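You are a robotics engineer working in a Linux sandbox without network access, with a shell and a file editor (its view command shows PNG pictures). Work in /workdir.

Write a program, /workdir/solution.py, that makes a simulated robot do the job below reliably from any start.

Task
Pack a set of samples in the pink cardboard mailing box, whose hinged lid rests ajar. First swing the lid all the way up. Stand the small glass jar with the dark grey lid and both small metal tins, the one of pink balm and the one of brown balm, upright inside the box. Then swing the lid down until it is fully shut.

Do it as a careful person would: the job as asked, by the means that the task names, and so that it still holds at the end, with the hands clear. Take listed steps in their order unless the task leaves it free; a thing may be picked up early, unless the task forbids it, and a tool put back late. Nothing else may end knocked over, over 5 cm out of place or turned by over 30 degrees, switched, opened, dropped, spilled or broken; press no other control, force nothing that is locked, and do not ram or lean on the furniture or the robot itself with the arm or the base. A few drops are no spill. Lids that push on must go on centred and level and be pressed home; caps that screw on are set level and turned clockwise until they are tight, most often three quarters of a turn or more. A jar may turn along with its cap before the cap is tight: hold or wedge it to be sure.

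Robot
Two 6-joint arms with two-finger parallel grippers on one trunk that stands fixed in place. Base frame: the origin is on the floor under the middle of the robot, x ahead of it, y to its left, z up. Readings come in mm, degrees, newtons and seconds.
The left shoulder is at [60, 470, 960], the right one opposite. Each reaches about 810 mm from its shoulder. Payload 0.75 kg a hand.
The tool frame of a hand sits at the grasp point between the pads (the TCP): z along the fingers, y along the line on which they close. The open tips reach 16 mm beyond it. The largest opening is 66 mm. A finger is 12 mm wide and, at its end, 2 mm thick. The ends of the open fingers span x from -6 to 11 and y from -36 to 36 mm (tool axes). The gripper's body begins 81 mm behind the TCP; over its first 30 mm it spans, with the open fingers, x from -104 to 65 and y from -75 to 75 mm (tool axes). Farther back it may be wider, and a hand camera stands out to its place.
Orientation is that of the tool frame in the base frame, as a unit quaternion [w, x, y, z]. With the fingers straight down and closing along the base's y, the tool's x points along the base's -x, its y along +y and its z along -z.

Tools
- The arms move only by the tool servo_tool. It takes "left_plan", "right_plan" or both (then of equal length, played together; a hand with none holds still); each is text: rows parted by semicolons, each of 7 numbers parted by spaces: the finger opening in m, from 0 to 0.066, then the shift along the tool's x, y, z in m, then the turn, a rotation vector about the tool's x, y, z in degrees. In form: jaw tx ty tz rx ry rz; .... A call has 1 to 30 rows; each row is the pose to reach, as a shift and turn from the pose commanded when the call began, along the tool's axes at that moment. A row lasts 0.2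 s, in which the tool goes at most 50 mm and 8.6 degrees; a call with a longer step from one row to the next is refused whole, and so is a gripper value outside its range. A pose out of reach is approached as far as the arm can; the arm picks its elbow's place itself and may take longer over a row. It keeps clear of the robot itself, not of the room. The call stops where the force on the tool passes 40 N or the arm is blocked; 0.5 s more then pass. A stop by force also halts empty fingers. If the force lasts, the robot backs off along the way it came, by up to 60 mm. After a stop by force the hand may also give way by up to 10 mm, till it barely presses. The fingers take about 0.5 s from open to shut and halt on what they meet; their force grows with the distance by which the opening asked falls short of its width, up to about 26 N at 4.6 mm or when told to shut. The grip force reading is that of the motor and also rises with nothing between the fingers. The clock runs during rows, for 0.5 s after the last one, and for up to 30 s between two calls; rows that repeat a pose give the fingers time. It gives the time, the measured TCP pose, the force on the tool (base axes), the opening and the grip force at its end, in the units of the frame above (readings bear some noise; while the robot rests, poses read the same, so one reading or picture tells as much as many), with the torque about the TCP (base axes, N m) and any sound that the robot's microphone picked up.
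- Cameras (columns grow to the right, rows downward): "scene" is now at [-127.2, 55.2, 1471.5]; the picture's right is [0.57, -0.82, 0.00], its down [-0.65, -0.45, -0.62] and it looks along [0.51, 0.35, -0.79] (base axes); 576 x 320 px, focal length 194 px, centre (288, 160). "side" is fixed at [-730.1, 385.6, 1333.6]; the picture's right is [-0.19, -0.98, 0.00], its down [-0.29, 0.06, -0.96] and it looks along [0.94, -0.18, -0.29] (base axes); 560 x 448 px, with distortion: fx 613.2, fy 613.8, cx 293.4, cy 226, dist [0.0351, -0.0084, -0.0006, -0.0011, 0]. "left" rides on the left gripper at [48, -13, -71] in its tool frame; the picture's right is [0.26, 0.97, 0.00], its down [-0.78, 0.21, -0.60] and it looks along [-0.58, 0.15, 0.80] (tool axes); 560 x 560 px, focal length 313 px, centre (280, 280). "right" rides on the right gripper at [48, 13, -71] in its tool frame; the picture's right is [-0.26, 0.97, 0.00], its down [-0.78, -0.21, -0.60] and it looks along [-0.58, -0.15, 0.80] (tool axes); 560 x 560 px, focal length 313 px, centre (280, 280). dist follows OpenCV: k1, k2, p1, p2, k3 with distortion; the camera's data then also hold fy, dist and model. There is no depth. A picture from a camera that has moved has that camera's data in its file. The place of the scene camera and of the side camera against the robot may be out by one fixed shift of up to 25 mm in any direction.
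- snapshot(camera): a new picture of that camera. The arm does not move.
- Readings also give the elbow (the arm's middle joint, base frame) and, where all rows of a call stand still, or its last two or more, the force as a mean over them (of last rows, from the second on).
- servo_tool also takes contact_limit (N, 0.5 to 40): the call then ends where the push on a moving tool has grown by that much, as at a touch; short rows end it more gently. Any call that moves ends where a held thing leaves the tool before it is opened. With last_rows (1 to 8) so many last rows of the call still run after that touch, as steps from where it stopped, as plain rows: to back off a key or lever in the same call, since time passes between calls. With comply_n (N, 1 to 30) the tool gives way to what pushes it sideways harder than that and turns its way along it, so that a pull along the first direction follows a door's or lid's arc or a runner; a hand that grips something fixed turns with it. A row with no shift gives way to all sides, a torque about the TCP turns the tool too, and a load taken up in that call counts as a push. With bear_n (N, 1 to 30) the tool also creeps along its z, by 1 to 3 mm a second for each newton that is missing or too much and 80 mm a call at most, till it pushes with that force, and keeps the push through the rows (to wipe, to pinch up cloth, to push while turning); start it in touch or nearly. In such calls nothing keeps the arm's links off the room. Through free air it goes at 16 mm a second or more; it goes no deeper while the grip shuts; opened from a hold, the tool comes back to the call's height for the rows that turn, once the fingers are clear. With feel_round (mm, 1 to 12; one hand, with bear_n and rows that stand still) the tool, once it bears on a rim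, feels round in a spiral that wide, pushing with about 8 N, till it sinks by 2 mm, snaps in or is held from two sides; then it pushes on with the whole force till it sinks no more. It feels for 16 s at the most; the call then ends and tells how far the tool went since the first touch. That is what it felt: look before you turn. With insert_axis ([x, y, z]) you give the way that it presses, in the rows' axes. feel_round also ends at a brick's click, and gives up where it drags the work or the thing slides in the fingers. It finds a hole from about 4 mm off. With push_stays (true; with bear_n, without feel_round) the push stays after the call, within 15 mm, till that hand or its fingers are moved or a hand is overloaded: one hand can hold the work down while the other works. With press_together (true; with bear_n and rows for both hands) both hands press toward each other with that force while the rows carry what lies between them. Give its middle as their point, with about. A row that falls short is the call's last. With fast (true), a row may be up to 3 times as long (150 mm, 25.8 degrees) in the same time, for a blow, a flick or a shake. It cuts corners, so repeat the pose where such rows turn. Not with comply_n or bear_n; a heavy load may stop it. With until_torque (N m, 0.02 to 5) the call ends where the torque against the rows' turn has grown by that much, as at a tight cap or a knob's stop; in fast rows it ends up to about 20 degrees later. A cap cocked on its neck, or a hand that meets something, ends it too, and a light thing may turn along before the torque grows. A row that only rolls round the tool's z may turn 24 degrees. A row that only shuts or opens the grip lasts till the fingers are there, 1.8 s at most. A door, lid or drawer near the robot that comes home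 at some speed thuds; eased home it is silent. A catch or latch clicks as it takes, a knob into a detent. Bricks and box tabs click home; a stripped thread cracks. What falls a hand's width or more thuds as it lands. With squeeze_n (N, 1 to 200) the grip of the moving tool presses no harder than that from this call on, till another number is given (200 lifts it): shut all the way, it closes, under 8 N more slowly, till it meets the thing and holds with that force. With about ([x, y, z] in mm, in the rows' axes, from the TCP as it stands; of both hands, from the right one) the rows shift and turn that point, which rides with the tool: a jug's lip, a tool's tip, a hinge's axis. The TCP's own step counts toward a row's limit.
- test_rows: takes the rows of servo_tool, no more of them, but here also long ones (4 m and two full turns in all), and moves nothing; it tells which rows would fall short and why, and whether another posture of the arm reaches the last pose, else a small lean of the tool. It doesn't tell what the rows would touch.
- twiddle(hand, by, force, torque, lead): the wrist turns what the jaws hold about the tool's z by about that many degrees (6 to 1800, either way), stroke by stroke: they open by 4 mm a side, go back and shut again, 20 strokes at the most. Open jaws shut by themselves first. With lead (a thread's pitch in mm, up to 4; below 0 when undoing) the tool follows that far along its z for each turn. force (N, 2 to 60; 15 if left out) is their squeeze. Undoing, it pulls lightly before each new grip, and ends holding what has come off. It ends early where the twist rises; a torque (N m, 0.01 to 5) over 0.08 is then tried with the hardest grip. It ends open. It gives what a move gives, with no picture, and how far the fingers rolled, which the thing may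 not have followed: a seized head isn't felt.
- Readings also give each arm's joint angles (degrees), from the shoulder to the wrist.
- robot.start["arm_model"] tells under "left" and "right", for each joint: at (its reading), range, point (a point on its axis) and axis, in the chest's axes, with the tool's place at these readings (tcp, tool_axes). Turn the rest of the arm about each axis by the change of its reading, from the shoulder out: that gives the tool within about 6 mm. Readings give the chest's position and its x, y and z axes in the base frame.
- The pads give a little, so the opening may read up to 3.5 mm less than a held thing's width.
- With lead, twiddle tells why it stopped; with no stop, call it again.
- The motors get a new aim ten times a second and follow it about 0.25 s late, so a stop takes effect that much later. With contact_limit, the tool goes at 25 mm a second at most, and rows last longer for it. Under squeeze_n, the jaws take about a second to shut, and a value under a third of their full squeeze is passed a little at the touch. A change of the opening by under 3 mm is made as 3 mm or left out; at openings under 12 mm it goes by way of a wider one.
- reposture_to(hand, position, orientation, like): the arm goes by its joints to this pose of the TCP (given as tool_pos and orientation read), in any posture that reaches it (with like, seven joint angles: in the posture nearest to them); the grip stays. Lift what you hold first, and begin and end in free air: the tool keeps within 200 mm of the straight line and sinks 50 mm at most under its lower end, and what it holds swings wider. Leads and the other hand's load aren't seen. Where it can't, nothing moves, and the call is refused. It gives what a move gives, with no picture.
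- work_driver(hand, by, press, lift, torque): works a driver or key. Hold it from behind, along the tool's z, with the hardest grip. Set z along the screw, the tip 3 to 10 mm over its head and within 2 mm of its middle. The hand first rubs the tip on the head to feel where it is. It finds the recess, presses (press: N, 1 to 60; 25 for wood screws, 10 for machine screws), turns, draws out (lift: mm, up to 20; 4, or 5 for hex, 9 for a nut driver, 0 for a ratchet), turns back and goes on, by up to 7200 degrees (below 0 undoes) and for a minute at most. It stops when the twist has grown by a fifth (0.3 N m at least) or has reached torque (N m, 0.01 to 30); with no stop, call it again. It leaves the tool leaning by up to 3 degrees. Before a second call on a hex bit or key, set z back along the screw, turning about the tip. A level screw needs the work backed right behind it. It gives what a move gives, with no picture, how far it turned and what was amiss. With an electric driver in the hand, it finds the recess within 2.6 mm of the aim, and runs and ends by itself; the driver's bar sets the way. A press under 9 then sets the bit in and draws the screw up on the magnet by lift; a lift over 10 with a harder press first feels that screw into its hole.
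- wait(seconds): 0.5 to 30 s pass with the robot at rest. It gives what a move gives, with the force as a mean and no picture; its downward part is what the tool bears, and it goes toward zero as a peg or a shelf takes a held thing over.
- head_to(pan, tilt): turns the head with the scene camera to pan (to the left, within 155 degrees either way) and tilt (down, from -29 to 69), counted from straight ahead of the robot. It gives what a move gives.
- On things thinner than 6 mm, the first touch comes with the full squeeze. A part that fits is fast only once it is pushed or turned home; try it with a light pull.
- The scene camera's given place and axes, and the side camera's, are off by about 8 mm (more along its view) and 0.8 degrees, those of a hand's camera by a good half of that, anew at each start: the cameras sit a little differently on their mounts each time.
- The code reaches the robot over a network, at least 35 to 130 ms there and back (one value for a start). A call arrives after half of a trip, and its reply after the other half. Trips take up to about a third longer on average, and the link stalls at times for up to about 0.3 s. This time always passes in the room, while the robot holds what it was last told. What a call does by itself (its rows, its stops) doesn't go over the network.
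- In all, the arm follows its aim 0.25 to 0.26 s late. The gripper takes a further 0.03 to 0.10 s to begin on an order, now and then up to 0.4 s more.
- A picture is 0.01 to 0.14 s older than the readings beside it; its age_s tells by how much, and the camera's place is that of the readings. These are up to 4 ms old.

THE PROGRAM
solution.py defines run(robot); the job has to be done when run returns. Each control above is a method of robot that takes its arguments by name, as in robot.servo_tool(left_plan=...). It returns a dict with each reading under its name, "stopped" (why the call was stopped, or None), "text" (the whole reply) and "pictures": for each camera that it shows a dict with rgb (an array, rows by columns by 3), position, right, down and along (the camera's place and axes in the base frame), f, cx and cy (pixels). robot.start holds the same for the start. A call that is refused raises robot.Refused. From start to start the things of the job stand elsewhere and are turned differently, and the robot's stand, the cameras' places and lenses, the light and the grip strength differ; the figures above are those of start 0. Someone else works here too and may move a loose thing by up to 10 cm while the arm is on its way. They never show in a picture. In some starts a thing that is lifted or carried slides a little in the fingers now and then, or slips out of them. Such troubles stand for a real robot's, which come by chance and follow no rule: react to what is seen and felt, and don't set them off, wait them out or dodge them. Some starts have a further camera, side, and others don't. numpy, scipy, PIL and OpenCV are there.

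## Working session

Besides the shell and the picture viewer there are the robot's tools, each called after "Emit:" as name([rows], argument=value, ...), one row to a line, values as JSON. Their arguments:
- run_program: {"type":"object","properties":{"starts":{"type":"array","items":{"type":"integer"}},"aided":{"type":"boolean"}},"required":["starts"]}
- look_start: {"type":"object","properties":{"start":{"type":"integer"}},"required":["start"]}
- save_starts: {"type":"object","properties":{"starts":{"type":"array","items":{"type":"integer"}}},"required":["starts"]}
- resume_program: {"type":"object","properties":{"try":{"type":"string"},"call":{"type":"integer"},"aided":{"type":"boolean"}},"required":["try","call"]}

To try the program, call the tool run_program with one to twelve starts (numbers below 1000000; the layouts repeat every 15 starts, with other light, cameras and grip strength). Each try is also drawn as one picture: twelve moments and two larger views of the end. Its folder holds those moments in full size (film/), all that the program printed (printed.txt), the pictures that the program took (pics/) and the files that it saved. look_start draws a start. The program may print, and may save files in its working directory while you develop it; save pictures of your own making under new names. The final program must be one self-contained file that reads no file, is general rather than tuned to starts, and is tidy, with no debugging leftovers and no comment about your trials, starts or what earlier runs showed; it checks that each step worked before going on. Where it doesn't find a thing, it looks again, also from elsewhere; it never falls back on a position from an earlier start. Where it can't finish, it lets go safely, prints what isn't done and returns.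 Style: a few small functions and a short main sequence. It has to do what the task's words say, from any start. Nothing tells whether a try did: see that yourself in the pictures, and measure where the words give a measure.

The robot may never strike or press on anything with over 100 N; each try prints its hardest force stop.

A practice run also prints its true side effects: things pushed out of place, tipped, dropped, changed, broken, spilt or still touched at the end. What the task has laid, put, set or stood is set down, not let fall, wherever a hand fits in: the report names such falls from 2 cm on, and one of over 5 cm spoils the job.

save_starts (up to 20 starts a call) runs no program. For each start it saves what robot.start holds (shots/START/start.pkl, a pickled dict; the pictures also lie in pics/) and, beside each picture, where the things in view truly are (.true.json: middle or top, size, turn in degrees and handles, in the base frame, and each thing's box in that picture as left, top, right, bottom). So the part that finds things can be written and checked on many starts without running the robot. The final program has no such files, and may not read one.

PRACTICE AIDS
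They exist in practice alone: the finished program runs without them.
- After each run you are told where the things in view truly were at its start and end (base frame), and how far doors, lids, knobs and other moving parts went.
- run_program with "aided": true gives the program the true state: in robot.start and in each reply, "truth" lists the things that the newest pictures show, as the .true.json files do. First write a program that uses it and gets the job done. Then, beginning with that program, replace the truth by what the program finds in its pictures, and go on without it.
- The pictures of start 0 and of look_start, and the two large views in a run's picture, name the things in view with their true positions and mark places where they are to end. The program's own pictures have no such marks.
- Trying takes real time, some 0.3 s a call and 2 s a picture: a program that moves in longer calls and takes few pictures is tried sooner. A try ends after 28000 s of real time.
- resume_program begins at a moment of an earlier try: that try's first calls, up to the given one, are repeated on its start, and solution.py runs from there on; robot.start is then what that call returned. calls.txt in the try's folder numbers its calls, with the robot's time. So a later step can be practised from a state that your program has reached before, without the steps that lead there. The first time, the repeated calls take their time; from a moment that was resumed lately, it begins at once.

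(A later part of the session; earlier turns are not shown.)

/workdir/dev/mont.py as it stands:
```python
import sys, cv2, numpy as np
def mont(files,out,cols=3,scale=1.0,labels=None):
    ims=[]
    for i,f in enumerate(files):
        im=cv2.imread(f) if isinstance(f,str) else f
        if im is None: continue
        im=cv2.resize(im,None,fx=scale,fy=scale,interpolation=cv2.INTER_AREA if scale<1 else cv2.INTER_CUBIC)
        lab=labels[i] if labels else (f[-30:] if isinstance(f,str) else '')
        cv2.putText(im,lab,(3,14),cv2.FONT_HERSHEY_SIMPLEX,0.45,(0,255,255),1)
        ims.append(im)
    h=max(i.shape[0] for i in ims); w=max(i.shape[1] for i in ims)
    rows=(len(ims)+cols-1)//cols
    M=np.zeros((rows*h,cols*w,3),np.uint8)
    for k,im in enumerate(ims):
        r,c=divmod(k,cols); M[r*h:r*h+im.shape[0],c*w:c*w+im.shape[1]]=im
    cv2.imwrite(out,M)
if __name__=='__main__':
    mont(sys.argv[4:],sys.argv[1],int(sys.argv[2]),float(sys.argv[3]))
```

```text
truly, at the start (base frame, mm): pink mailer lid middle [403.0, 330.0, 847.0], turned to 29.3 degrees (shut 0.0, open 130.0); sample jar middle [360.0, 110.0, 774.0], turned -90.0 degrees; pink mailer inside top [400.0, 330.0, 753.0], turned -90.0 degrees; balm tin middle [346.0, -13.0, 771.0], turned 103.0 degrees; balm tin middle [469.0, 188.0, 771.0], turned 164.0 degrees; glass cleaner spray trigger middle [430.0, -253.0, 975.0], turned to -0.0 degrees (shut 0.0, open 20.0); glass cleaner spray middle [430.0, -290.0, 885.0], turned -90.0 degrees; card reader middle [480.0, -460.0, 761.0], turned -78.0 degrees; eye shadow palette lid middle [556.0, 546.0, 805.0], turned to 105.0 degrees (shut 0.0, open 125.0); pink mailer middle [400.0, 330.0, 780.0], turned -90.0 degrees; eye shadow palette middle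 [500.0, 540.0, 756.0], turned -84.0 degrees; bulb mirror middle [740.0, 470.0, 985.0], turned -90.0 degrees; lip gloss middle [480.0, 690.0, 802.0], turned -90.0 degrees; lip gloss middle [450.0, 730.0, 802.0], turned -90.0 degrees; airbrush compressor vent valve middle [643.0, -150.0, 939.0], turned to 0.0 degrees (shut 0.0, open 90.0); bulb mirror power switch middle [666.0, 619.0, 800.0], slid to 0.0 (shut 0.0, open 18.0)
truly, at the end (base frame, mm): pink mailer lid middle [402.0, 327.0, 812.0], turned to -0.0 degrees (shut 0.0, open 130.0); sample jar middle [402.0, 379.0, 777.0], turned -94.0 degrees; balm tin middle [406.0, 324.0, 774.0], turned 106.0 degrees; balm tin middle [406.0, 268.0, 774.0], turned -15.0 degrees; lid middle [402.0, 379.0, 798.0], turned -94.0 degrees; pink mailer middle [408.0, 327.0, 780.0], turned -89.0 degrees; eye shadow palette lid middle [556.0, 546.0, 805.0], turned to 105.0 degrees (shut 0.0, open 125.0); glass cleaner spray trigger middle [430.0, -253.0, 975.0], turned to -0.0 degrees (shut 0.0, open 20.0); eye shadow palette middle [500.0, 540.0, 756.0], turned -84.0 degrees; lip gloss middle [480.0, 690.0, 802.0], turned -90.0 degrees; glass cleaner spray middle [430.0, -290.0, 885.0], turned -90.0 degrees; lip gloss middle [450.0, 730.0, 802.0], turned -90.0 degrees; bulb mirror middle [740.0, 470.0, 985.0], turned -90.0 degrees; lip gloss middle [480.0, 770.0, 802.0], turned -90.0 degrees; bulb mirror power switch middle [666.0, 619.0, 800.0], slid to 0.0 (shut 0.0, open 18.0); card reader middle [480.0, -460.0, 761.0], turned -78.0 degrees
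truly, parts that move: pink mailer lid turns from 0 (shut) to 130 (open) degrees: 29.3 at the start, -0 to 130 on the way, -0 at the end; glass cleaner spray trigger turns from 0 (shut) to 20 (open) degrees: -0 at the start, -0 to -0 on the way, -0 at the end; eye shadow palette lid turns from 0 (shut) to 125 (open) degrees: 105 at the start, 105 to 105 on the way, 105 at the end; airbrush compressor vent valve turns from 0 (shut) to 90 (open) degrees: 0 at the start, 0 to 0 on the way, 0 at the end; bulb mirror power switch slides from 0 (shut) to 18 (open) mm: 0 at the start, 0 to 0 on the way, 0 at the end; airbrush air slider slides from 0 (shut) to 18 (open) mm: 0 at the start, 0 to 0 on the way, 0 at the end; airbrush compressor power switch slides from 0 (shut) to 18 (open) mm: 0 at the start, 0 to 0 on the way, 0 at the end; mirror table blushers drawer slides from 0 (shut) to 330 (open) mm: 0 at the start, 0 to 0 on the way, 0 at the end
Trying again: the left arm was stopped: stopped in row 8 (left hand): the held thing left the tool; the commanded pose is now the measured one
Done: the samples stand in the box and its lid is shut.

start 321: the program ran to its end; ended at 324 s after 227 calls; force stops 0; side effects: none; picture: runs/031_start321/film.png
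truly, at the start (base frame, mm): pink mailer lid middle [403.0, 330.0, 847.0], turned to 29.3 degrees (shut 0.0, open 130.0); sample jar middle [360.0, 110.0, 774.0], turned -90.0 degrees; pink mailer inside top [400.0, 330.0, 753.0], turned -90.0 degrees; balm tin middle [356.0, -103.0, 771.0], turned 154.0 degrees; balm tin middle [448.0, 192.0, 771.0], turned -180.0 degrees; glass cleaner spray trigger middle [430.0, -253.0, 975.0], turned to -0.0 degrees (shut 0.0, open 20.0); glass cleaner spray middle [430.0, -290.0, 885.0], turned -90.0 degrees; card reader middle [480.0, -460.0, 761.0], turned -78.0 degrees; pink mailer middle [400.0, 330.0, 780.0], turned -90.0 degrees; eye shadow palette lid middle [556.0, 546.0, 805.0], turned to 105.0 degrees (shut 0.0, open 125.0); airbrush compressor vent valve middle [643.0, -150.0, 939.0], turned to 0.0 degrees (shut 0.0, open 90.0); eye shadow palette middle [500.0, 540.0, 756.0], turned -84.0 degrees; lip gloss middle [480.0, 690.0, 802.0], turned -90.0 degrees; card reader charger middle [730.0, -450.0, 768.0], turned -90.0 degrees; airbrush compressor power switch middle [596.0, -111.0, 898.0], slid to 0.0 (shut 0.0, open 18.0); lip gloss middle [450.0, 730.0, 802.0], turned -90.0 degrees
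truly, at the end (base frame, mm): pink mailer lid middle [392.0, 328.0, 812.0], turned to -0.0 degrees (shut 0.0, open 130.0); sample jar middle [395.0, 381.0, 777.0], turned -90.0 degrees; balm tin middle [399.0, 324.0, 774.0], turned -127.0 degrees; balm tin middle [399.0, 266.0, 774.0], turned -5.0 degrees; lid middle [395.0, 381.0, 798.0], turned -90.0 degrees; pink mailer middle [398.0, 328.0, 780.0], turned -89.0 degrees; eye shadow palette lid middle [556.0, 546.0, 805.0], turned to 105.0 degrees (shut 0.0, open 125.0); glass cleaner spray trigger middle [430.0, -253.0, 975.0], turned to -0.0 degrees (shut 0.0, open 20.0); eye shadow palette middle [500.0, 540.0, 756.0], turned -84.0 degrees; lip gloss middle [480.0, 690.0, 802.0], turned -90.0 degrees; lip gloss middle [450.0, 730.0, 802.0], turned -90.0 degrees; glass cleaner spray middle [430.0, -290.0, 885.0], turned -90.0 degrees; lip gloss middle [480.0, 770.0, 802.0], turned -90.0 degrees; bulb mirror middle [740.0, 470.0, 985.0], turned -90.0 degrees; card reader middle [480.0, -460.0, 761.0], turned -78.0 degrees; microfibre cloth middle [585.0, 167.0, 753.0], its own corners [[512.0, 246.0, 754.0], [508.0, 99.0, 753.0], [655.0, 91.0, 755.0], [659.0, 238.0, 754.0]], 100% lying open
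truly, parts that move: pink mailer lid turns from 0 (shut) to 130 (open) degrees: 29.3 at the start, -0 to 130 on the way, -0 at the end; glass cleaner spray trigger turns from 0 (shut) to 20 (open) degrees: -0 at the start, -0 to -0 on the way, -0 at the end; eye shadow palette lid turns from 0 (shut) to 125 (open) degrees: 105 at the start, 105 to 105 on the way, 105 at the end; airbrush compressor vent valve turns from 0 (shut) to 90 (open) degrees: 0 at the start, 0 to 0 on the way, 0 at the end; airbrush compressor power switch slides from 0 (shut) to 18 (open) mm: 0 at the start, 0 to 0 on the way, 0 at the end; bulb mirror power switch slides from 0 (shut) to 18 (open) mm: 0 at the start, 0 to 0 on the way, 0 at the end; airbrush air slider slides from 0 (shut) to 18 (open) mm: 0 at the start, 0 to 0 on the way, 0 at the end; mirror table blushers drawer slides from 0 (shut) to 330 (open) mm: 0 at the start, 0 to 0 on the way, 0 at the end
Done: the samples stand in the box and its lid is shut.

start 322: the program ran to its end; ended at 405 s after 305 calls; force stops 0; side effects: none; picture: runs/031_start322/film.png
truly, at the start (base frame, mm): pink mailer lid middle [403.0, 330.0, 847.0], turned to 29.3 degrees (shut 0.0, open 130.0); sample jar middle [360.0, 110.0, 774.0], turned -90.0 degrees; pink mailer inside top [400.0, 330.0, 753.0], turned -90.0 degrees; balm tin middle [369.0, -122.0, 771.0], turned 26.0 degrees; balm tin middle [471.0, 109.0, 771.0], turned 86.0 degrees; glass cleaner spray trigger middle [430.0, -253.0, 975.0], turned to -0.0 degrees (shut 0.0, open 20.0); glass cleaner spray middle [430.0, -290.0, 885.0], turned -90.0 degrees; card reader middle [480.0, -460.0, 761.0], turned -78.0 degrees; pink mailer middle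 [400.0, 330.0, 780.0], turned -90.0 degrees; airbrush compressor vent valve middle [643.0, -150.0, 939.0], turned to 0.0 degrees (shut 0.0, open 90.0); card reader charger middle [730.0, -450.0, 768.0], turned -90.0 degrees; airbrush compressor power switch middle [596.0, -111.0, 898.0], slid to 0.0 (shut 0.0, open 18.0); lid middle [360.0, 110.0, 795.0], turned -90.0 degrees
truly, at the end (base frame, mm): pink mailer lid middle [387.0, 328.0, 812.0], turned to -0.0 degrees (shut 0.0, open 130.0); sample jar middle [390.0, 381.0, 777.0], turned -76.0 degrees; pink mailer inside top [393.0, 328.0, 753.0], turned -91.0 degrees; balm tin middle [394.0, 323.0, 774.0], turned 175.0 degrees; balm tin middle [392.0, 266.0, 774.0], turned 71.0 degrees; lid middle [390.0, 381.0, 798.0], turned -76.0 degrees; pink mailer middle [393.0, 328.0, 780.0], turned -91.0 degrees; eye shadow palette lid middle [556.0, 546.0, 805.0], turned to 105.0 degrees (shut 0.0, open 125.0); glass cleaner spray trigger middle [430.0, -253.0, 975.0], turned to -0.0 degrees (shut 0.0, open 20.0); eye shadow palette middle [500.0, 540.0, 756.0], turned -84.0 degrees; lip gloss middle [480.0, 690.0, 802.0], turned -90.0 degrees; glass cleaner spray middle [430.0, -290.0, 885.0], turned -90.0 degrees; lip gloss middle [450.0, 730.0, 802.0], turned -90.0 degrees; bulb mirror middle [740.0, 470.0, 985.0], turned -90.0 degrees; lip gloss middle [480.0, 770.0, 802.0], turned -90.0 degrees; card reader middle [480.0, -460.0, 761.0], turned -78.0 degrees
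truly, parts that move: pink mailer lid turns from 0 (shut) to 130 (open) degrees: 29.3 at the start, -0 to 130 on the way, -0 at the end; glass cleaner spray trigger turns from 0 (shut) to 20 (open) degrees: -0 at the start, -0 to -0 on the way, -0 at the end; airbrush compressor vent valve turns from 0 (shut) to 90 (open) degrees: 0 at the start, 0 to 0 on the way, 0 at the end; airbrush compressor power switch slides from 0 (shut) to 18 (open) mm: 0 at the start, 0 to 0 on the way, 0 at the end; eye shadow palette lid turns from 0 (shut) to 125 (open) degrees: 105 at the start, 105 to 105 on the way, 105 at the end; bulb mirror power switch slides from 0 (shut) to 18 (open) mm: 0 at the start, 0 to 0 on the way, 0 at the end; airbrush air slider slides from 0 (shut) to 18 (open) mm: 0 at the start, 0 to 0 on the way, 0 at the end; mirror table blushers drawer slides from 0 (shut) to 330 (open) mm: 0 at the start, 0 to 0 on the way, 0 at the end
Trying again: the tin of pink balm is not where it was
Done: the samples stand in the box and its lid is shut.

start 323: the program ran to its end; ended at 299 s after 213 calls; force stops 0; side effects: none; picture: runs/031_start323/film.png
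truly, at the start (base frame, mm): pink mailer lid middle [403.0, 330.0, 847.0], turned to 29.3 degrees (shut 0.0, open 130.0); sample jar middle [360.0, 110.0, 774.0], turned -90.0 degrees; pink mailer inside top [400.0, 330.0, 753.0], turned -90.0 degrees; balm tin middle [367.0, -54.0, 771.0], turned 166.0 degrees; balm tin middle [442.0, 151.0, 771.0], turned -166.0 degrees; glass cleaner spray trigger middle [430.0, -253.0, 975.0], turned to -0.0 degrees (shut 0.0, open 20.0); glass cleaner spray middle [430.0, -290.0, 885.0], turned -90.0 degrees; card reader middle [480.0, -460.0, 761.0], turned -78.0 degrees; pink mailer middle [400.0, 330.0, 780.0], turned -90.0 degrees; airbrush compressor vent valve middle [643.0, -150.0, 939.0], turned to 0.0 degrees (shut 0.0, open 90.0); card reader charger middle [730.0, -450.0, 768.0], turned -90.0 degrees; lid middle [360.0, 110.0, 795.0], turned -90.0 degrees; airbrush compressor power switch middle [596.0, -111.0, 898.0], slid to 0.0 (shut 0.0, open 18.0)
truly, at the end (base frame, mm): pink mailer lid middle [410.0, 329.0, 812.0], turned to -0.0 degrees (shut 0.0, open 130.0); sample jar middle [413.0, 383.0, 777.0], turned -60.0 degrees; balm tin middle [419.0, 324.0, 774.0], turned -175.0 degrees; balm tin middle [421.0, 268.0, 774.0], turned -162.0 degrees; lid middle [413.0, 383.0, 798.0], turned -60.0 degrees; eye shadow palette lid middle [556.0, 546.0, 805.0], turned to 105.0 degrees (shut 0.0, open 125.0); pink mailer middle [416.0, 329.0, 780.0], turned -89.0 degrees; eye shadow palette middle [500.0, 540.0, 756.0], turned -84.0 degrees; glass cleaner spray trigger middle [430.0, -253.0, 975.0], turned to -0.0 degrees (shut 0.0, open 20.0); lip gloss middle [480.0, 690.0, 802.0], turned -90.0 degrees;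 glass cleaner spray middle [430.0, -290.0, 885.0], turned -90.0 degrees; lip gloss middle [450.0, 730.0, 802.0], turned -90.0 degrees; bulb mirror middle [740.0, 470.0, 985.0], turned -90.0 degrees; lip gloss middle [480.0, 770.0, 802.0], turned -90.0 degrees; card reader middle [480.0, -460.0, 761.0], turned -78.0 degrees; microfibre cloth middle [585.0, 167.0, 753.0], its own corners [[512.0, 246.0, 754.0], [508.0, 99.0, 753.0], [655.0, 91.0, 755.0], [659.0, 238.0, 754.0]], 100% lying open
truly, parts that move: pink mailer lid turns from 0 (shut) to 130 (open) degrees: 29.3 at the start, -0 to 130 on the way, -0 at the end; glass cleaner spray trigger turns from 0 (shut) to 20 (open) degrees: -0 at the start, -0 to -0 on the way, -0 at the end; airbrush compressor vent valve turns from 0 (shut) to 90 (open) degrees: 0 at the start, 0 to 0 on the way, 0 at the end; airbrush compressor power switch slides from 0 (shut) to 18 (open) mm: 0 at the start, 0 to 0 on the way, 0 at the end; eye shadow palette lid turns from 0 (shut) to 125 (open) degrees: 105 at the start, 105 to 105 on the way, 105 at the end; bulb mirror power switch slides from 0 (shut) to 18 (open) mm: 0 at the start, 0 to 0 on the way, 0 at the end; airbrush air slider slides from 0 (shut) to 18 (open) mm: 0 at the start, 0 to 0 on the way, 0 at the end; mirror table blushers drawer slides from 0 (shut) to 330 (open) mm: 0 at the start, 0 to 0 on the way, 0 at the end
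Done: the samples stand in the box and its lid is shut.

start 324: the program ran to its end; ended at 387 s after 258 calls; force stops 0; side effects: none; picture: runs/031_start324/film.png
truly, at the start (base frame, mm): pink mailer lid middle [453.0, 330.0, 847.0], turned to 29.3 degrees (shut 0.0, open 130.0); sample jar middle [410.0, 110.0, 774.0], turned -90.0 degrees; pink mailer inside top [450.0, 330.0, 753.0], turned -90.0 degrees; balm tin middle [410.0, -30.0, 771.0], turned -90.0 degrees; balm tin middle [497.0, 191.0, 771.0], turned 66.0 degrees; lid middle [410.0, 110.0, 795.0], turned -90.0 degrees; airbrush air slider middle [554.0, 17.0, 864.0], slid to 0.0 (shut 0.0, open 18.0); airbrush middle [521.0, 25.0, 814.0], turned -120.0 degrees; glass cleaner spray trigger middle [480.0, -253.0, 975.0], turned to -0.0 degrees (shut 0.0, open 20.0); pink mailer middle [450.0, 330.0, 780.0], turned -90.0 degrees; air hose middle [521.0, -89.0, 763.0]; airbrush holder middle [530.0, 20.0, 767.0], turned -120.0 degrees; airbrush compressor power switch middle [646.0, -111.0, 898.0], slid to 0.0 (shut 0.0, open 18.0); glass cleaner spray middle [480.0, -290.0, 885.0], turned -90.0 degrees; eye shadow palette middle [550.0, 540.0, 756.0], turned -84.0 degrees; eye shadow palette lid middle [606.0, 546.0, 805.0], turned to 105.0 degrees (shut 0.0, open 125.0)
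truly, at the end (base frame, mm): pink mailer lid middle [436.0, 329.0, 812.0], turned to -0.0 degrees (shut 0.0, open 130.0); sample jar middle [434.0, 381.0, 777.0], turned -78.0 degrees; balm tin middle [442.0, 322.0, 774.0], turned -104.0 degrees; balm tin middle [438.0, 268.0, 774.0], turned -103.0 degrees; lid middle [434.0, 381.0, 798.0], turned -78.0 degrees; pink mailer middle [442.0, 329.0, 780.0], turned -91.0 degrees; eye shadow palette lid middle [606.0, 546.0, 805.0], turned to 105.0 degrees (shut 0.0, open 125.0); eye shadow palette middle [550.0, 540.0, 756.0], turned -84.0 degrees; lip gloss middle [530.0, 690.0, 802.0], turned -90.0 degrees; glass cleaner spray trigger middle [480.0, -253.0, 975.0], turned to -0.0 degrees (shut 0.0, open 20.0); lip gloss middle [500.0, 730.0, 802.0], turned -90.0 degrees; glass cleaner spray middle [480.0, -290.0, 885.0], turned -90.0 degrees; lip gloss middle [530.0, 770.0, 802.0], turned -90.0 degrees; bulb mirror middle [790.0, 470.0, 985.0], turned -90.0 degrees; card reader middle [530.0, -460.0, 761.0], turned -78.0 degrees; microfibre cloth middle [635.0, 167.0, 753.0], its own corners [[562.0, 246.0, 754.0], [558.0, 99.0, 753.0], [705.0, 91.0, 755.0], [709.0, 238.0, 754.0]], 100% lying open
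truly, parts that move: pink mailer lid turns from 0 (shut) to 130 (open) degrees: 29.3 at the start, -0 to 130 on the way, -0 at the end; airbrush air slider slides from 0 (shut) to 18 (open) mm: 0 at the start, 0 to 0 on the way, 0 at the end; glass cleaner spray trigger turns from 0 (shut) to 20 (open) degrees: -0 at the start, -0 to -0 on the way, -0 at the end; airbrush compressor power switch slides from 0 (shut) to 18 (open) mm: 0 at the start, 0 to 0 on the way, 0 at the end; eye shadow palette lid turns from 0 (shut) to 125 (open) degrees: 105 at the start, 105 to 105 on the way, 105 at the end; bulb mirror power switch slides from 0 (shut) to 18 (open) mm: 0 at the start, 0 to 0 on the way, 0 at the end; airbrush compressor vent valve turns from 0 (shut) to 90 (open) degrees: 0 at the start, 0 to 0 on the way, 0 at the end; mirror table blushers drawer slides from 0 (shut) to 330 (open) mm: 0 at the start, 0 to 0 on the way, 0 at the end
Trying again: the left arm was stopped: stopped in row 9 (left hand): the held thing left the tool; the commanded pose is now the measured one
Done: the samples stand in the box and its lid is shut.

start 326: the program ran to its end; ended at 422 s after 299 calls; force stops 0; side effects: none; picture: runs/031_start326/film.png
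truly, at the start (base frame, mm): pink mailer lid middle [403.0, 330.0, 847.0], turned to 29.3 degrees (shut 0.0, open 130.0); sample jar middle [360.0, 110.0, 774.0], turned -90.0 degrees; pink mailer inside top [400.0, 330.0, 753.0], turned -90.0 degrees; balm tin middle [379.0, 46.0, 771.0], turned -1.0 degrees; balm tin middle [442.0, 183.0, 771.0], turned -64.0 degrees; glass cleaner spray trigger middle [430.0, -253.0, 975.0], turned to -0.0 degrees (shut 0.0, open 20.0); glass cleaner spray middle [430.0, -290.0, 885.0], turned -90.0 degrees; card reader middle [480.0, -460.0, 761.0], turned -78.0 degrees; pink mailer middle [400.0, 330.0, 780.0], turned -90.0 degrees; eye shadow palette lid middle [556.0, 546.0, 805.0], turned to 105.0 degrees (shut 0.0, open 125.0); eye shadow palette middle [500.0, 540.0, 756.0], turned -84.0 degrees; lid middle [360.0, 110.0, 795.0], turned -90.0 degrees; airbrush compressor vent valve middle [643.0, -150.0, 939.0], turned to 0.0 degrees (shut 0.0, open 90.0); card reader charger middle [730.0, -450.0, 768.0], turned -90.0 degrees; bulb mirror middle [740.0, 470.0, 985.0], turned -90.0 degrees; airbrush compressor power switch middle [596.0, -111.0, 898.0], slid to 0.0 (shut 0.0, open 18.0)
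truly, at the end (base frame, mm): pink mailer lid middle [395.0, 329.0, 812.0], turned to -0.0 degrees (shut 0.0, open 130.0); sample jar middle [393.0, 382.0, 777.0], turned -77.0 degrees; balm tin middle [397.0, 266.0, 774.0], turned -24.0 degrees; balm tin middle [393.0, 325.0, 774.0], turned 105.0 degrees; lid middle [393.0, 382.0, 798.0], turned -77.0 degrees; pink mailer middle [401.0, 329.0, 780.0], turned -90.0 degrees; eye shadow palette lid middle [556.0, 546.0, 805.0], turned to 105.0 degrees (shut 0.0, open 125.0); eye shadow palette middle [500.0, 540.0, 756.0], turned -84.0 degrees; glass cleaner spray trigger middle [430.0, -253.0, 975.0], turned to -0.0 degrees (shut 0.0, open 20.0); lip gloss middle [480.0, 690.0, 802.0], turned -90.0 degrees; lip gloss middle [450.0, 730.0, 802.0], turned -90.0 degrees; glass cleaner spray middle [430.0, -290.0, 885.0], turned -90.0 degrees; bulb mirror middle [740.0, 470.0, 985.0], turned -90.0 degrees; lip gloss middle [480.0, 770.0, 802.0], turned -90.0 degrees; card reader middle [480.0, -460.0, 761.0], turned -78.0 degrees; microfibre cloth middle [585.0, 167.0, 753.0], its own corners [[512.0, 246.0, 754.0], [508.0, 99.0, 753.0], [655.0, 91.0, 755.0], [659.0, 238.0, 754.0]], 100% lying open
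truly, parts that move: pink mailer lid turns from 0 (shut) to 130 (open) degrees: 29.3 at the start, -0 to 130 on the way, -0 at the end; glass cleaner spray trigger turns from 0 (shut) to 20 (open) degrees: -0 at the start, -0 to -0 on the way, -0 at the end; eye shadow palette lid turns from 0 (shut) to 125 (open) degrees: 105 at the start, 105 to 105 on the way, 105 at the end; airbrush compressor vent valve turns from 0 (shut) to 90 (open) degrees: 0 at the start, 0 to 0 on the way, 0 at the end; airbrush compressor power switch slides from 0 (shut) to 18 (open) mm: 0 at the start, 0 to 0 on the way, 0 at the end; bulb mirror power switch slides from 0 (shut) to 18 (open) mm: 0 at the start, 0 to 0 on the way, 0 at the end; airbrush air slider slides from 0 (shut) to 18 (open) mm: 0 at the start, 0 to 0 on the way, 0 at the end
Trying again: the left arm was stopped: stopped in row 12 (left hand): the held thing left the tool; the commanded pose is now the measured one
Trying again: the left arm was stopped: stopped in row 6 (left hand): the held thing left the tool; the commanded pose is now the measured one
Done: the samples stand in the box and its lid is shut.

start 327: the program ran to its end; ended at 305 s after 186 calls; force stops 0; side effects: none; picture: runs/031_start327/film.png
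truly, at the start (base frame, mm): pink mailer lid middle [403.0, 330.0, 847.0], turned to 29.3 degrees (shut 0.0, open 130.0); sample jar middle [360.0, 110.0, 774.0], turned -90.0 degrees; pink mailer inside top [400.0, 330.0, 753.0], turned -90.0 degrees; balm tin middle [342.0, 4.0, 771.0], turned -95.0 degrees; balm tin middle [470.0, 191.0, 771.0], turned 101.0 degrees; glass cleaner spray trigger middle [430.0, -253.0, 975.0], turned to -0.0 degrees (shut 0.0, open 20.0); glass cleaner spray middle [430.0, -290.0, 885.0], turned -90.0 degrees; card reader middle [480.0, -460.0, 761.0], turned -78.0 degrees; pink mailer middle [400.0, 330.0, 780.0], turned -90.0 degrees; airbrush compressor vent valve middle [643.0, -150.0, 939.0], turned to 0.0 degrees (shut 0.0, open 90.0); card reader charger middle [730.0, -450.0, 768.0], turned -90.0 degrees; airbrush compressor power switch middle [596.0, -111.0, 898.0], slid to 0.0 (shut 0.0, open 18.0); eye shadow palette lid middle [556.0, 546.0, 805.0], turned to 105.0 degrees (shut 0.0, open 125.0)
truly, at the end (base frame, mm): pink mailer lid middle [383.0, 327.0, 812.0], turned to -0.0 degrees (shut 0.0, open 130.0); sample jar middle [391.0, 379.0, 777.0], turned 116.0 degrees; balm tin middle [387.0, 322.0, 774.0], turned -99.0 degrees; balm tin middle [395.0, 261.0, 774.0], turned -75.0 degrees; lid middle [391.0, 379.0, 798.0], turned 116.0 degrees; pink mailer middle [389.0, 327.0, 780.0], turned -90.0 degrees; eye shadow palette lid middle [556.0, 546.0, 805.0], turned to 105.0 degrees (shut 0.0, open 125.0); glass cleaner spray trigger middle [430.0, -253.0, 975.0], turned to -0.0 degrees (shut 0.0, open 20.0); eye shadow palette middle [500.0, 540.0, 756.0], turned -84.0 degrees; lip gloss middle [480.0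, 690.0, 802.0], turned -90.0 degrees; glass cleaner spray middle [430.0, -290.0, 885.0], turned -90.0 degrees; lip gloss middle [450.0, 730.0, 802.0], turned -90.0 degrees; lip gloss middle [480.0, 770.0, 802.0], turned -90.0 degrees; card reader middle [480.0, -460.0, 761.0], turned -78.0 degrees; bulb mirror middle [740.0, 470.0, 985.0], turned -90.0 degrees; bulb mirror power switch middle [666.0, 619.0, 800.0], slid to 0.0 (shut 0.0, open 18.0)
truly, parts that move: pink mailer lid turns from 0 (shut) to 130 (open) degrees: 29.3 at the start, -0 to 130 on the way, -0 at the end; glass cleaner spray trigger turns from 0 (shut) to 20 (open) degrees: -0 at the start, -0 to -0 on the way, -0 at the end; airbrush compressor vent valve turns from 0 (shut) to 90 (open) degrees: 0 at the start, 0 to 0 on the way, 0 at the end; airbrush compressor power switch slides from 0 (shut) to 18 (open) mm: 0 at the start, 0 to 0 on the way, 0 at the end; eye shadow palette lid turns from 0 (shut) to 125 (open) degrees: 105 at the start, 105 to 105 on the way, 105 at the end; bulb mirror power switch slides from 0 (shut) to 18 (open) mm: 0 at the start, 0 to 0 on the way, 0 at the end; airbrush air slider slides from 0 (shut) to 18 (open) mm: 0 at the start, 0 to 0 on the way, 0 at the end; mirror table blushers drawer slides from 0 (shut) to 330 (open) mm: 0 at the start, 0 to 0 on the way, 0 at the end
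Done: the samples stand in the box and its lid is shut.

start 328: the program ran to its end; ended at 49 s after 29 calls; force stops 0; side effects: none; picture: runs/031_start328/film.png
truly, at the start (base frame, mm): pink mailer lid middle [403.0, 330.0, 847.0], turned to 29.3 degrees (shut 0.0, open 130.0); sample jar middle [360.0, 110.0, 774.0], turned -90.0 degrees; pink mailer inside top [400.0, 330.0, 753.0], turned -90.0 degrees; balm tin middle [359.0, 33.0, 771.0], turned 167.0 degrees; balm tin middle [403.0, 174.0, 771.0], turned 80.0 degrees; glass cleaner spray trigger middle [430.0, -253.0, 975.0], turned to -0.0 degrees (shut 0.0, open 20.0); glass cleaner spray middle [430.0, -290.0, 885.0], turned -90.0 degrees; card reader middle [480.0, -460.0, 761.0], turned -78.0 degrees; pink mailer middle [400.0, 330.0, 780.0], turned -90.0 degrees; eye shadow palette lid middle [556.0, 546.0, 805.0], turned to 105.0 degrees (shut 0.0, open 125.0); eye shadow palette middle [500.0, 540.0, 756.0], turned -84.0 degrees; lip gloss middle [480.0, 690.0, 802.0], turned -90.0 degrees; lid middle [360.0, 110.0, 795.0], turned -90.0 degrees; airbrush compressor vent valve middle [643.0, -150.0, 939.0], turned to 0.0 degrees (shut 0.0, open 90.0); lip gloss middle [450.0, 730.0, 802.0], turned -90.0 degrees; bulb mirror middle [740.0, 470.0, 985.0], turned -90.0 degrees
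truly, at the end (base frame, mm): pink mailer lid middle [403.0, 330.0, 847.0], turned to 29.3 degrees (shut 0.0, open 130.0); sample jar middle [360.0, 110.0, 774.0], turned -90.0 degrees; pink mailer inside top [400.0, 330.0, 753.0], turned -90.0 degrees; balm tin middle [359.0, 33.0, 771.0], turned 167.0 degrees; balm tin middle [403.0, 174.0, 771.0], turned 80.0 degrees; glass cleaner spray trigger middle [430.0, -253.0, 975.0], turned to -0.0 degrees (shut 0.0, open 20.0); glass cleaner spray middle [430.0, -290.0, 885.0], turned -90.0 degrees; pink mailer middle [400.0, 330.0, 780.0], turned -90.0 degrees; card reader middle [480.0, -460.0, 761.0], turned -78.0 degrees; eye shadow palette lid middle [556.0, 546.0, 805.0], turned to 105.0 degrees (shut 0.0, open 125.0); eye shadow palette middle [500.0, 540.0, 756.0], turned -84.0 degrees; lip gloss middle [480.0, 690.0, 802.0], turned -90.0 degrees; lip gloss middle [450.0, 730.0, 802.0], turned -90.0 degrees
truly, parts that move: pink mailer lid turns from 0 (shut) to 130 (open) degrees: 29.3 at the start, 29.3 to 29.3 on the way, 29.3 at the end; glass cleaner spray trigger turns from 0 (shut) to 20 (open) degrees: -0 at the start, -0 to -0 on the way, -0 at the end; eye shadow palette lid turns from 0 (shut) to 125 (open) degrees: 105 at the start, 105 to 105 on the way, 105 at the end; airbrush compressor vent valve turns from 0 (shut) to 90 (open) degrees: 0 at the start, 0 to 0 on the way, 0 at the end; bulb mirror power switch slides from 0 (shut) to 18 (open) mm: 0 at the start, 0 to 0 on the way, 0 at the end; airbrush air slider slides from 0 (shut) to 18 (open) mm: 0 at the start, 0 to 0 on the way, 0 at the end
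Not done: open the lid, pack the samples, shut the lid (the box is not to be seen).

start 329: the program ran to its end; ended at 263 s after 176 calls; force stops 0; side effects: none; picture: runs/031_start329/film.png
truly, at the start (base frame, mm): pink mailer lid middle [403.0, 330.0, 847.0], turned to 29.3 degrees (shut 0.0, open 130.0); sample jar middle [360.0, 110.0, 774.0], turned -90.0 degrees; pink mailer inside top [400.0, 330.0, 753.0], turned -90.0 degrees; balm tin middle [345.0, -59.0, 771.0], turned 110.0 degrees; balm tin middle [471.0, 120.0, 771.0], turned 97.0 degrees; glass cleaner spray trigger middle [430.0, -253.0, 975.0], turned to -0.0 degrees (shut 0.0, open 20.0); glass cleaner spray middle [430.0, -290.0, 885.0], turned -90.0 degrees; card reader middle [480.0, -460.0, 761.0], turned -78.0 degrees; pink mailer middle [400.0, 330.0, 780.0], turned -90.0 degrees; eye shadow palette lid middle [556.0, 546.0, 805.0], turned to 105.0 degrees (shut 0.0, open 125.0); eye shadow palette middle [500.0, 540.0, 756.0], turned -84.0 degrees; airbrush compressor vent valve middle [643.0, -150.0, 939.0], turned to 0.0 degrees (shut 0.0, open 90.0); lip gloss middle [480.0, 690.0, 802.0], turned -90.0 degrees; card reader charger middle [730.0, -450.0, 768.0], turned -90.0 degrees; lip gloss middle [450.0, 730.0, 802.0], turned -90.0 degrees; airbrush compressor power switch middle [596.0, -111.0, 898.0], slid to 0.0 (shut 0.0, open 18.0)
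truly, at the end (base frame, mm): pink mailer lid middle [395.0, 328.0, 812.0], turned to -0.0 degrees (shut 0.0, open 130.0); sample jar middle [400.0, 381.0, 777.0], turned -74.0 degrees; pink mailer inside top [401.0, 328.0, 753.0], turned -90.0 degrees; balm tin middle [401.0, 322.0, 774.0], turned 77.0 degrees; balm tin middle [394.0, 265.0, 774.0], turned 68.0 degrees; lid middle [400.0, 381.0, 798.0], turned -74.0 degrees; pink mailer middle [401.0, 328.0, 780.0], turned -90.0 degrees; eye shadow palette lid middle [556.0, 546.0, 805.0], turned to 105.0 degrees (shut 0.0, open 125.0); eye shadow palette middle [500.0, 540.0, 756.0], turned -84.0 degrees; glass cleaner spray trigger middle [430.0, -253.0, 975.0], turned to -0.0 degrees (shut 0.0, open 20.0); lip gloss middle [480.0, 690.0, 802.0], turned -90.0 degrees; lip gloss middle [450.0, 730.0, 802.0], turned -90.0 degrees; glass cleaner spray middle [430.0, -290.0, 885.0], turned -90.0 degrees; bulb mirror middle [740.0, 470.0, 985.0], turned -90.0 degrees; lip gloss middle [480.0, 770.0, 802.0], turned -90.0 degrees; card reader middle [480.0, -460.0, 761.0], turned -78.0 degrees
truly, parts that move: pink mailer lid turns from 0 (shut) to 130 (open) degrees: 29.3 at the start, -0 to 130 on the way, -0 at the end; glass cleaner spray trigger turns from 0 (shut) to 20 (open) degrees: -0 at the start, -0 to -0 on the way, -0 at the end; eye shadow palette lid turns from 0 (shut) to 125 (open) degrees: 105 at the start, 105 to 105 on the way, 105 at the end; airbrush compressor vent valve turns from 0 (shut) to 90 (open) degrees: 0 at the start, 0 to 0 on the way, 0 at the end; airbrush compressor power switch slides from 0 (shut) to 18 (open) mm: 0 at the start, 0 to 0 on the way, 0 at the end; bulb mirror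 power switch slides from 0 (shut) to 18 (open) mm: 0 at the start, 0 to 0 on the way, 0 at the end; airbrush air slider slides from 0 (shut) to 18 (open) mm: 0 at the start, 0 to 0 on the way, 0 at the end; mirror table blushers drawer slides from 0 (shut) to 330 (open) mm: 0 at the start, 0 to 0 on the way, 0 at the end
Done: the samples stand in the box and its lid is shut.
```

```bash
cd /workdir; ls runs/031_start328 runs/031_start328/pics; cat runs/031_start328/calls.txt | cut -c1-110; ls dev; cat dev/data.py
```

```text
runs/031_start328:
calls.txt
film
film.png
pics
printed.txt
solution.py

runs/031_start328/pics:
000_left.json
000_left.png
000_right.json
000_right.png
000_scene.json
000_scene.png
000_side.json
000_side.png
005_left.json
005_left.png
008_left.json
008_left.png
011_left.json
011_left.png
014_left.json
014_left.png
016_left.json
016_left.png
019_left.json
019_left.png
021_left.json
021_left.png
024_left.json
024_left.png
026_left.json
026_left.png
029_left.json
029_left.png
1 0.8 s reposture_to
2 2.8 s servo_tool
3 3.9 s servo_tool
4 4.7 s reposture_to
5 4.7 s snapshot
6 8.9 s servo_tool
7 8.9 s snapshot
8 11.2 s servo_tool
9 12.3 s servo_tool
10 12.4 s snapshot
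11 14.9 s servo_tool
12 15.0 s snapshot
13 18.1 s servo_tool
14 18.3 s snapshot
15 22.2 s servo_tool
16 22.2 s snapshot
17 25.3 s servo_tool
18 25.4 s snapshot
19 29.2 s servo_tool
20 29.3 s snapshot
21 33.8 s servo_tool
22 33.9 s snapshot
23 37.8 s servo_tool
24 37.9 s snapshot
25 39.6 s servo_tool
26 41.1 s servo_tool
27 42.1 s servo_tool
28 45.1 s servo_tool
29 49.2 s servo_tool
clutter12.pkl
d.sh
data.py
ed.py
fing.py
fing2.py
fits.pkl
force_drop.py
force_right.py
kin.py
lib0.py
m1.png
m2.png
m3.png
mont.py
mounts.pkl
ov.py
show.py
sol_008.py
sol_014.py
sol_016.py
sol_017.py
sol_025.py
sol_027.py
sol_030.py
src_014
src_017
src_025
src_027
src_030
sum.sh
summ.py
t_box.py
t_box2.py
t_box3.py
t_close.py
t_crop.py
t_det.py
t_fake.py
t_far.py
t_feel.py
t_feel2.py
t_find.py
t_held.py
t_held2.py
t_item.py
t_jar.py
t_lim.py
t_plan.py
t_pre.py
t_pre2.py
t_pre3.py
t_reach.py
t_room.py
t_slide.py
t_slide2.py
t_slip.py
t_smoke.py
t_st.py
t_st2.py
t_st3.py
t_str.py
t_top.py
tail.py
x_lift.py
x_pad.py
import pickle,sys,cv2,os,glob,numpy as np
sys.path[:0]=['dev','src']
from mont import mont
np.set_printoptions(suppress=True,linewidth=200,precision=1)
from scipy.spatial.transform import Rotation
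def quat_R(q): return Rotation.from_quat([q[1],q[2],q[3],q[0]]).as_matrix()
NOM={'left':(np.array([47.96,-12.64,-70.5]),Rotation.from_matrix([[.2558,-.7761,-.5764],[.9667,.2054,.1524],[0,-.5962,.8028]]).as_matrix()),
     'right':(np.array([48.05,12.72,-70.37]),Rotation.from_matrix([[-.2567,-.7758,-.5764],[.9665,-.206,-.1531],[0,-.5964,.8027]]).as_matrix())}
def tool_of(pic,h):
    C=np.stack([pic['right'],pic['down'],pic['along']],1); R=Rotation.from_matrix(C@NOM[h][1].T).as_matrix(); return pic['position']-R@NOM[h][0],R
def draw(im,uv,col=(0,255,0)):
    for u in uv:
        if (abs(u)<2000).all(): cv2.circle(im,tuple(np.round(u*8).astype(int)),8,col,-1,cv2.LINE_AA,3)
def load(run):
    L=pickle.load(open(glob.glob(f'runs/{run}/log.pkl')[0],'rb'))
    for r in L: r['pic']['rgb']=cv2.imdecode(r['pic']['rgb'],1)
    return L
```

```bash
cd /workdir && cat dev/mont.py dev/tail.py; cat runs/031_start328/pics/008_left.json; python - <<'EOF'
import cv2,glob,numpy as np
fs=sorted(glob.glob('runs/031_start328/pics/*_left.png'))[1:7]
ims=[cv2.resize(cv2.imread(f),(420,420),interpolation=cv2.INTER_AREA) for f in fs]
cv2.imwrite('dev/m1.png',np.vstack([np.hstack(ims[:3]),np.hstack(ims[3:])]))
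EOF
```

```text
import sys, cv2, numpy as np
def mont(files,out,cols=3,scale=1.0,labels=None):
    ims=[]
    for i,f in enumerate(files):
        im=cv2.imread(f) if isinstance(f,str) else f
        if im is None: continue
        im=cv2.resize(im,None,fx=scale,fy=scale,interpolation=cv2.INTER_AREA if scale<1 else cv2.INTER_CUBIC)
        lab=labels[i] if labels else (f[-30:] if isinstance(f,str) else '')
        cv2.putText(im,lab,(3,14),cv2.FONT_HERSHEY_SIMPLEX,0.45,(0,255,255),1)
        ims.append(im)
    h=max(i.shape[0] for i in ims); w=max(i.shape[1] for i in ims)
    rows=(len(ims)+cols-1)//cols
    M=np.zeros((rows*h,cols*w,3),np.uint8)
    for k,im in enumerate(ims):
        r,c=divmod(k,cols); M[r*h:r*h+im.shape[0],c*w:c*w+im.shape[1]]=im
    cv2.imwrite(out,M)
if __name__=='__main__':
    mont(sys.argv[4:],sys.argv[1],int(sys.argv[2]),float(sys.argv[3]))


# ---- DEV TAIL
import pickle, time
np.set_printoptions(suppress=True, linewidth=200, precision=1)
LOG=[]; TRUE={}; LINES=[]
def dbg(*a): LINES.append(' '.join(str(x) for x in a))
class Spy:
    def __init__(s,r): s.r=r; s.start=r.start; s.Refused=r.Refused; s.n=0; s.last={}; s.seen={}; s.note(r.start)
    def note(s,rep):
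        for t in rep.get('truth',[]):
            n=t['name']
            if n=='balm tin':
                c=np.array(t['centre']); old=[k for k in TRUE if k.startswith('tin')]; both=[u for u in rep['truth'] if u['name']==n]
                if len(both)==2: n='tin%d'%both.index(t)
                else: n=min(old,key=lambda k:np.linalg.norm(TRUE[k][0]-c)) if len(old)==2 else None
                if n and len(both)<2 and np.linalg.norm(TRUE[n][0]-c)>60: n='one'
                if n is None: continue
            elif n=='pink mailer lid': TRUE['lid']=t['now']; continue
            elif n=='lid' or 'centre' not in t or sum(u['name']==n for u in rep['truth'])>1: continue
            v=(np.array(t['centre']),t.get('yaw'),t.get('tilt') or 0)
            if n not in TRUE or np.abs(TRUE[n][0]-v[0]).max()>1.5 or abs(TRUE[n][2]-v[2])>3: dbg('      TRUE',n,*v); TRUE[n]=v
    def __getattr__(s,name):
        def call(**k):
            rep=getattr(s.r,name)(**k); s.n+=1; s.note(rep)
            if rep['stopped'] or 'heard' in rep['text']: dbg('   !! call',s.n,name,rep['stopped'],[l for l in rep['text'].split('\n') if 'heard' in l])
            if 'out of reach' in rep['text']: dbg('   !! call',s.n,[l[50:] for l in rep['text'].split('\n') if 'out of reach' in l])
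            s.last=rep; return rep
        return call
_move,_look=Arm.move,Arm.look
def move(s,*p,**k):
    try: _move(s,*p,**k)
    finally: dbg('   #%d %s to'%(s.robot.n,s.hand[0]),p[-1][0],'h%.0f'%heading_of(np.cross(p[-1][1][:,1],UP)),'err',s.tcp-p[-1][0],'%.1f'%angle_between(s.axes,p[-1][1]),'w',s.opening,'F%.0f'%np.linalg.norm(s.robot.last.get(s.hand+'_contact_force',0)),'lid',TRUE.get('lid'))
def look(s):
    v=_look(s); rep=s.robot.last; pic=dict(rep['pictures'][s.hand]); pic['rgb']=cv2.imencode('.png',pic['rgb'])[1]
    LOG.append(dict(n=s.robot.n,hand=s.hand,pic=pic,tcp=s.tcp,axes=s.axes,tilt=s.tilt,mount=s.mount,opening=s.opening,truth=rep.get('truth'),true=dict(TRUE))); dbg('   #%d look %d'%(s.robot.n,len(LOG)-1)); return v
Arm.move,Arm.look=move,look
_run=run
import builtins
def print(*a): dbg('PRINT',*a); builtins.print(*a)
def run(robot):
    try: _run(Spy(robot))
    finally:
        pickle.dump(LOG,open('log.pkl','wb')); open('dbg.txt','w').write('\n'.join(LINES)+'\n')
{"position": [470.4, 758.2, 1052.9], "right": [0.909, 0.4071, -0.0903], "down": [0.2969, -0.4799, 0.8255], "along": [0.2928, -0.7771, -0.5571], "f": 312.9, "cx": 280.0, "cy": 280.0, "age_s": 0.025}
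```

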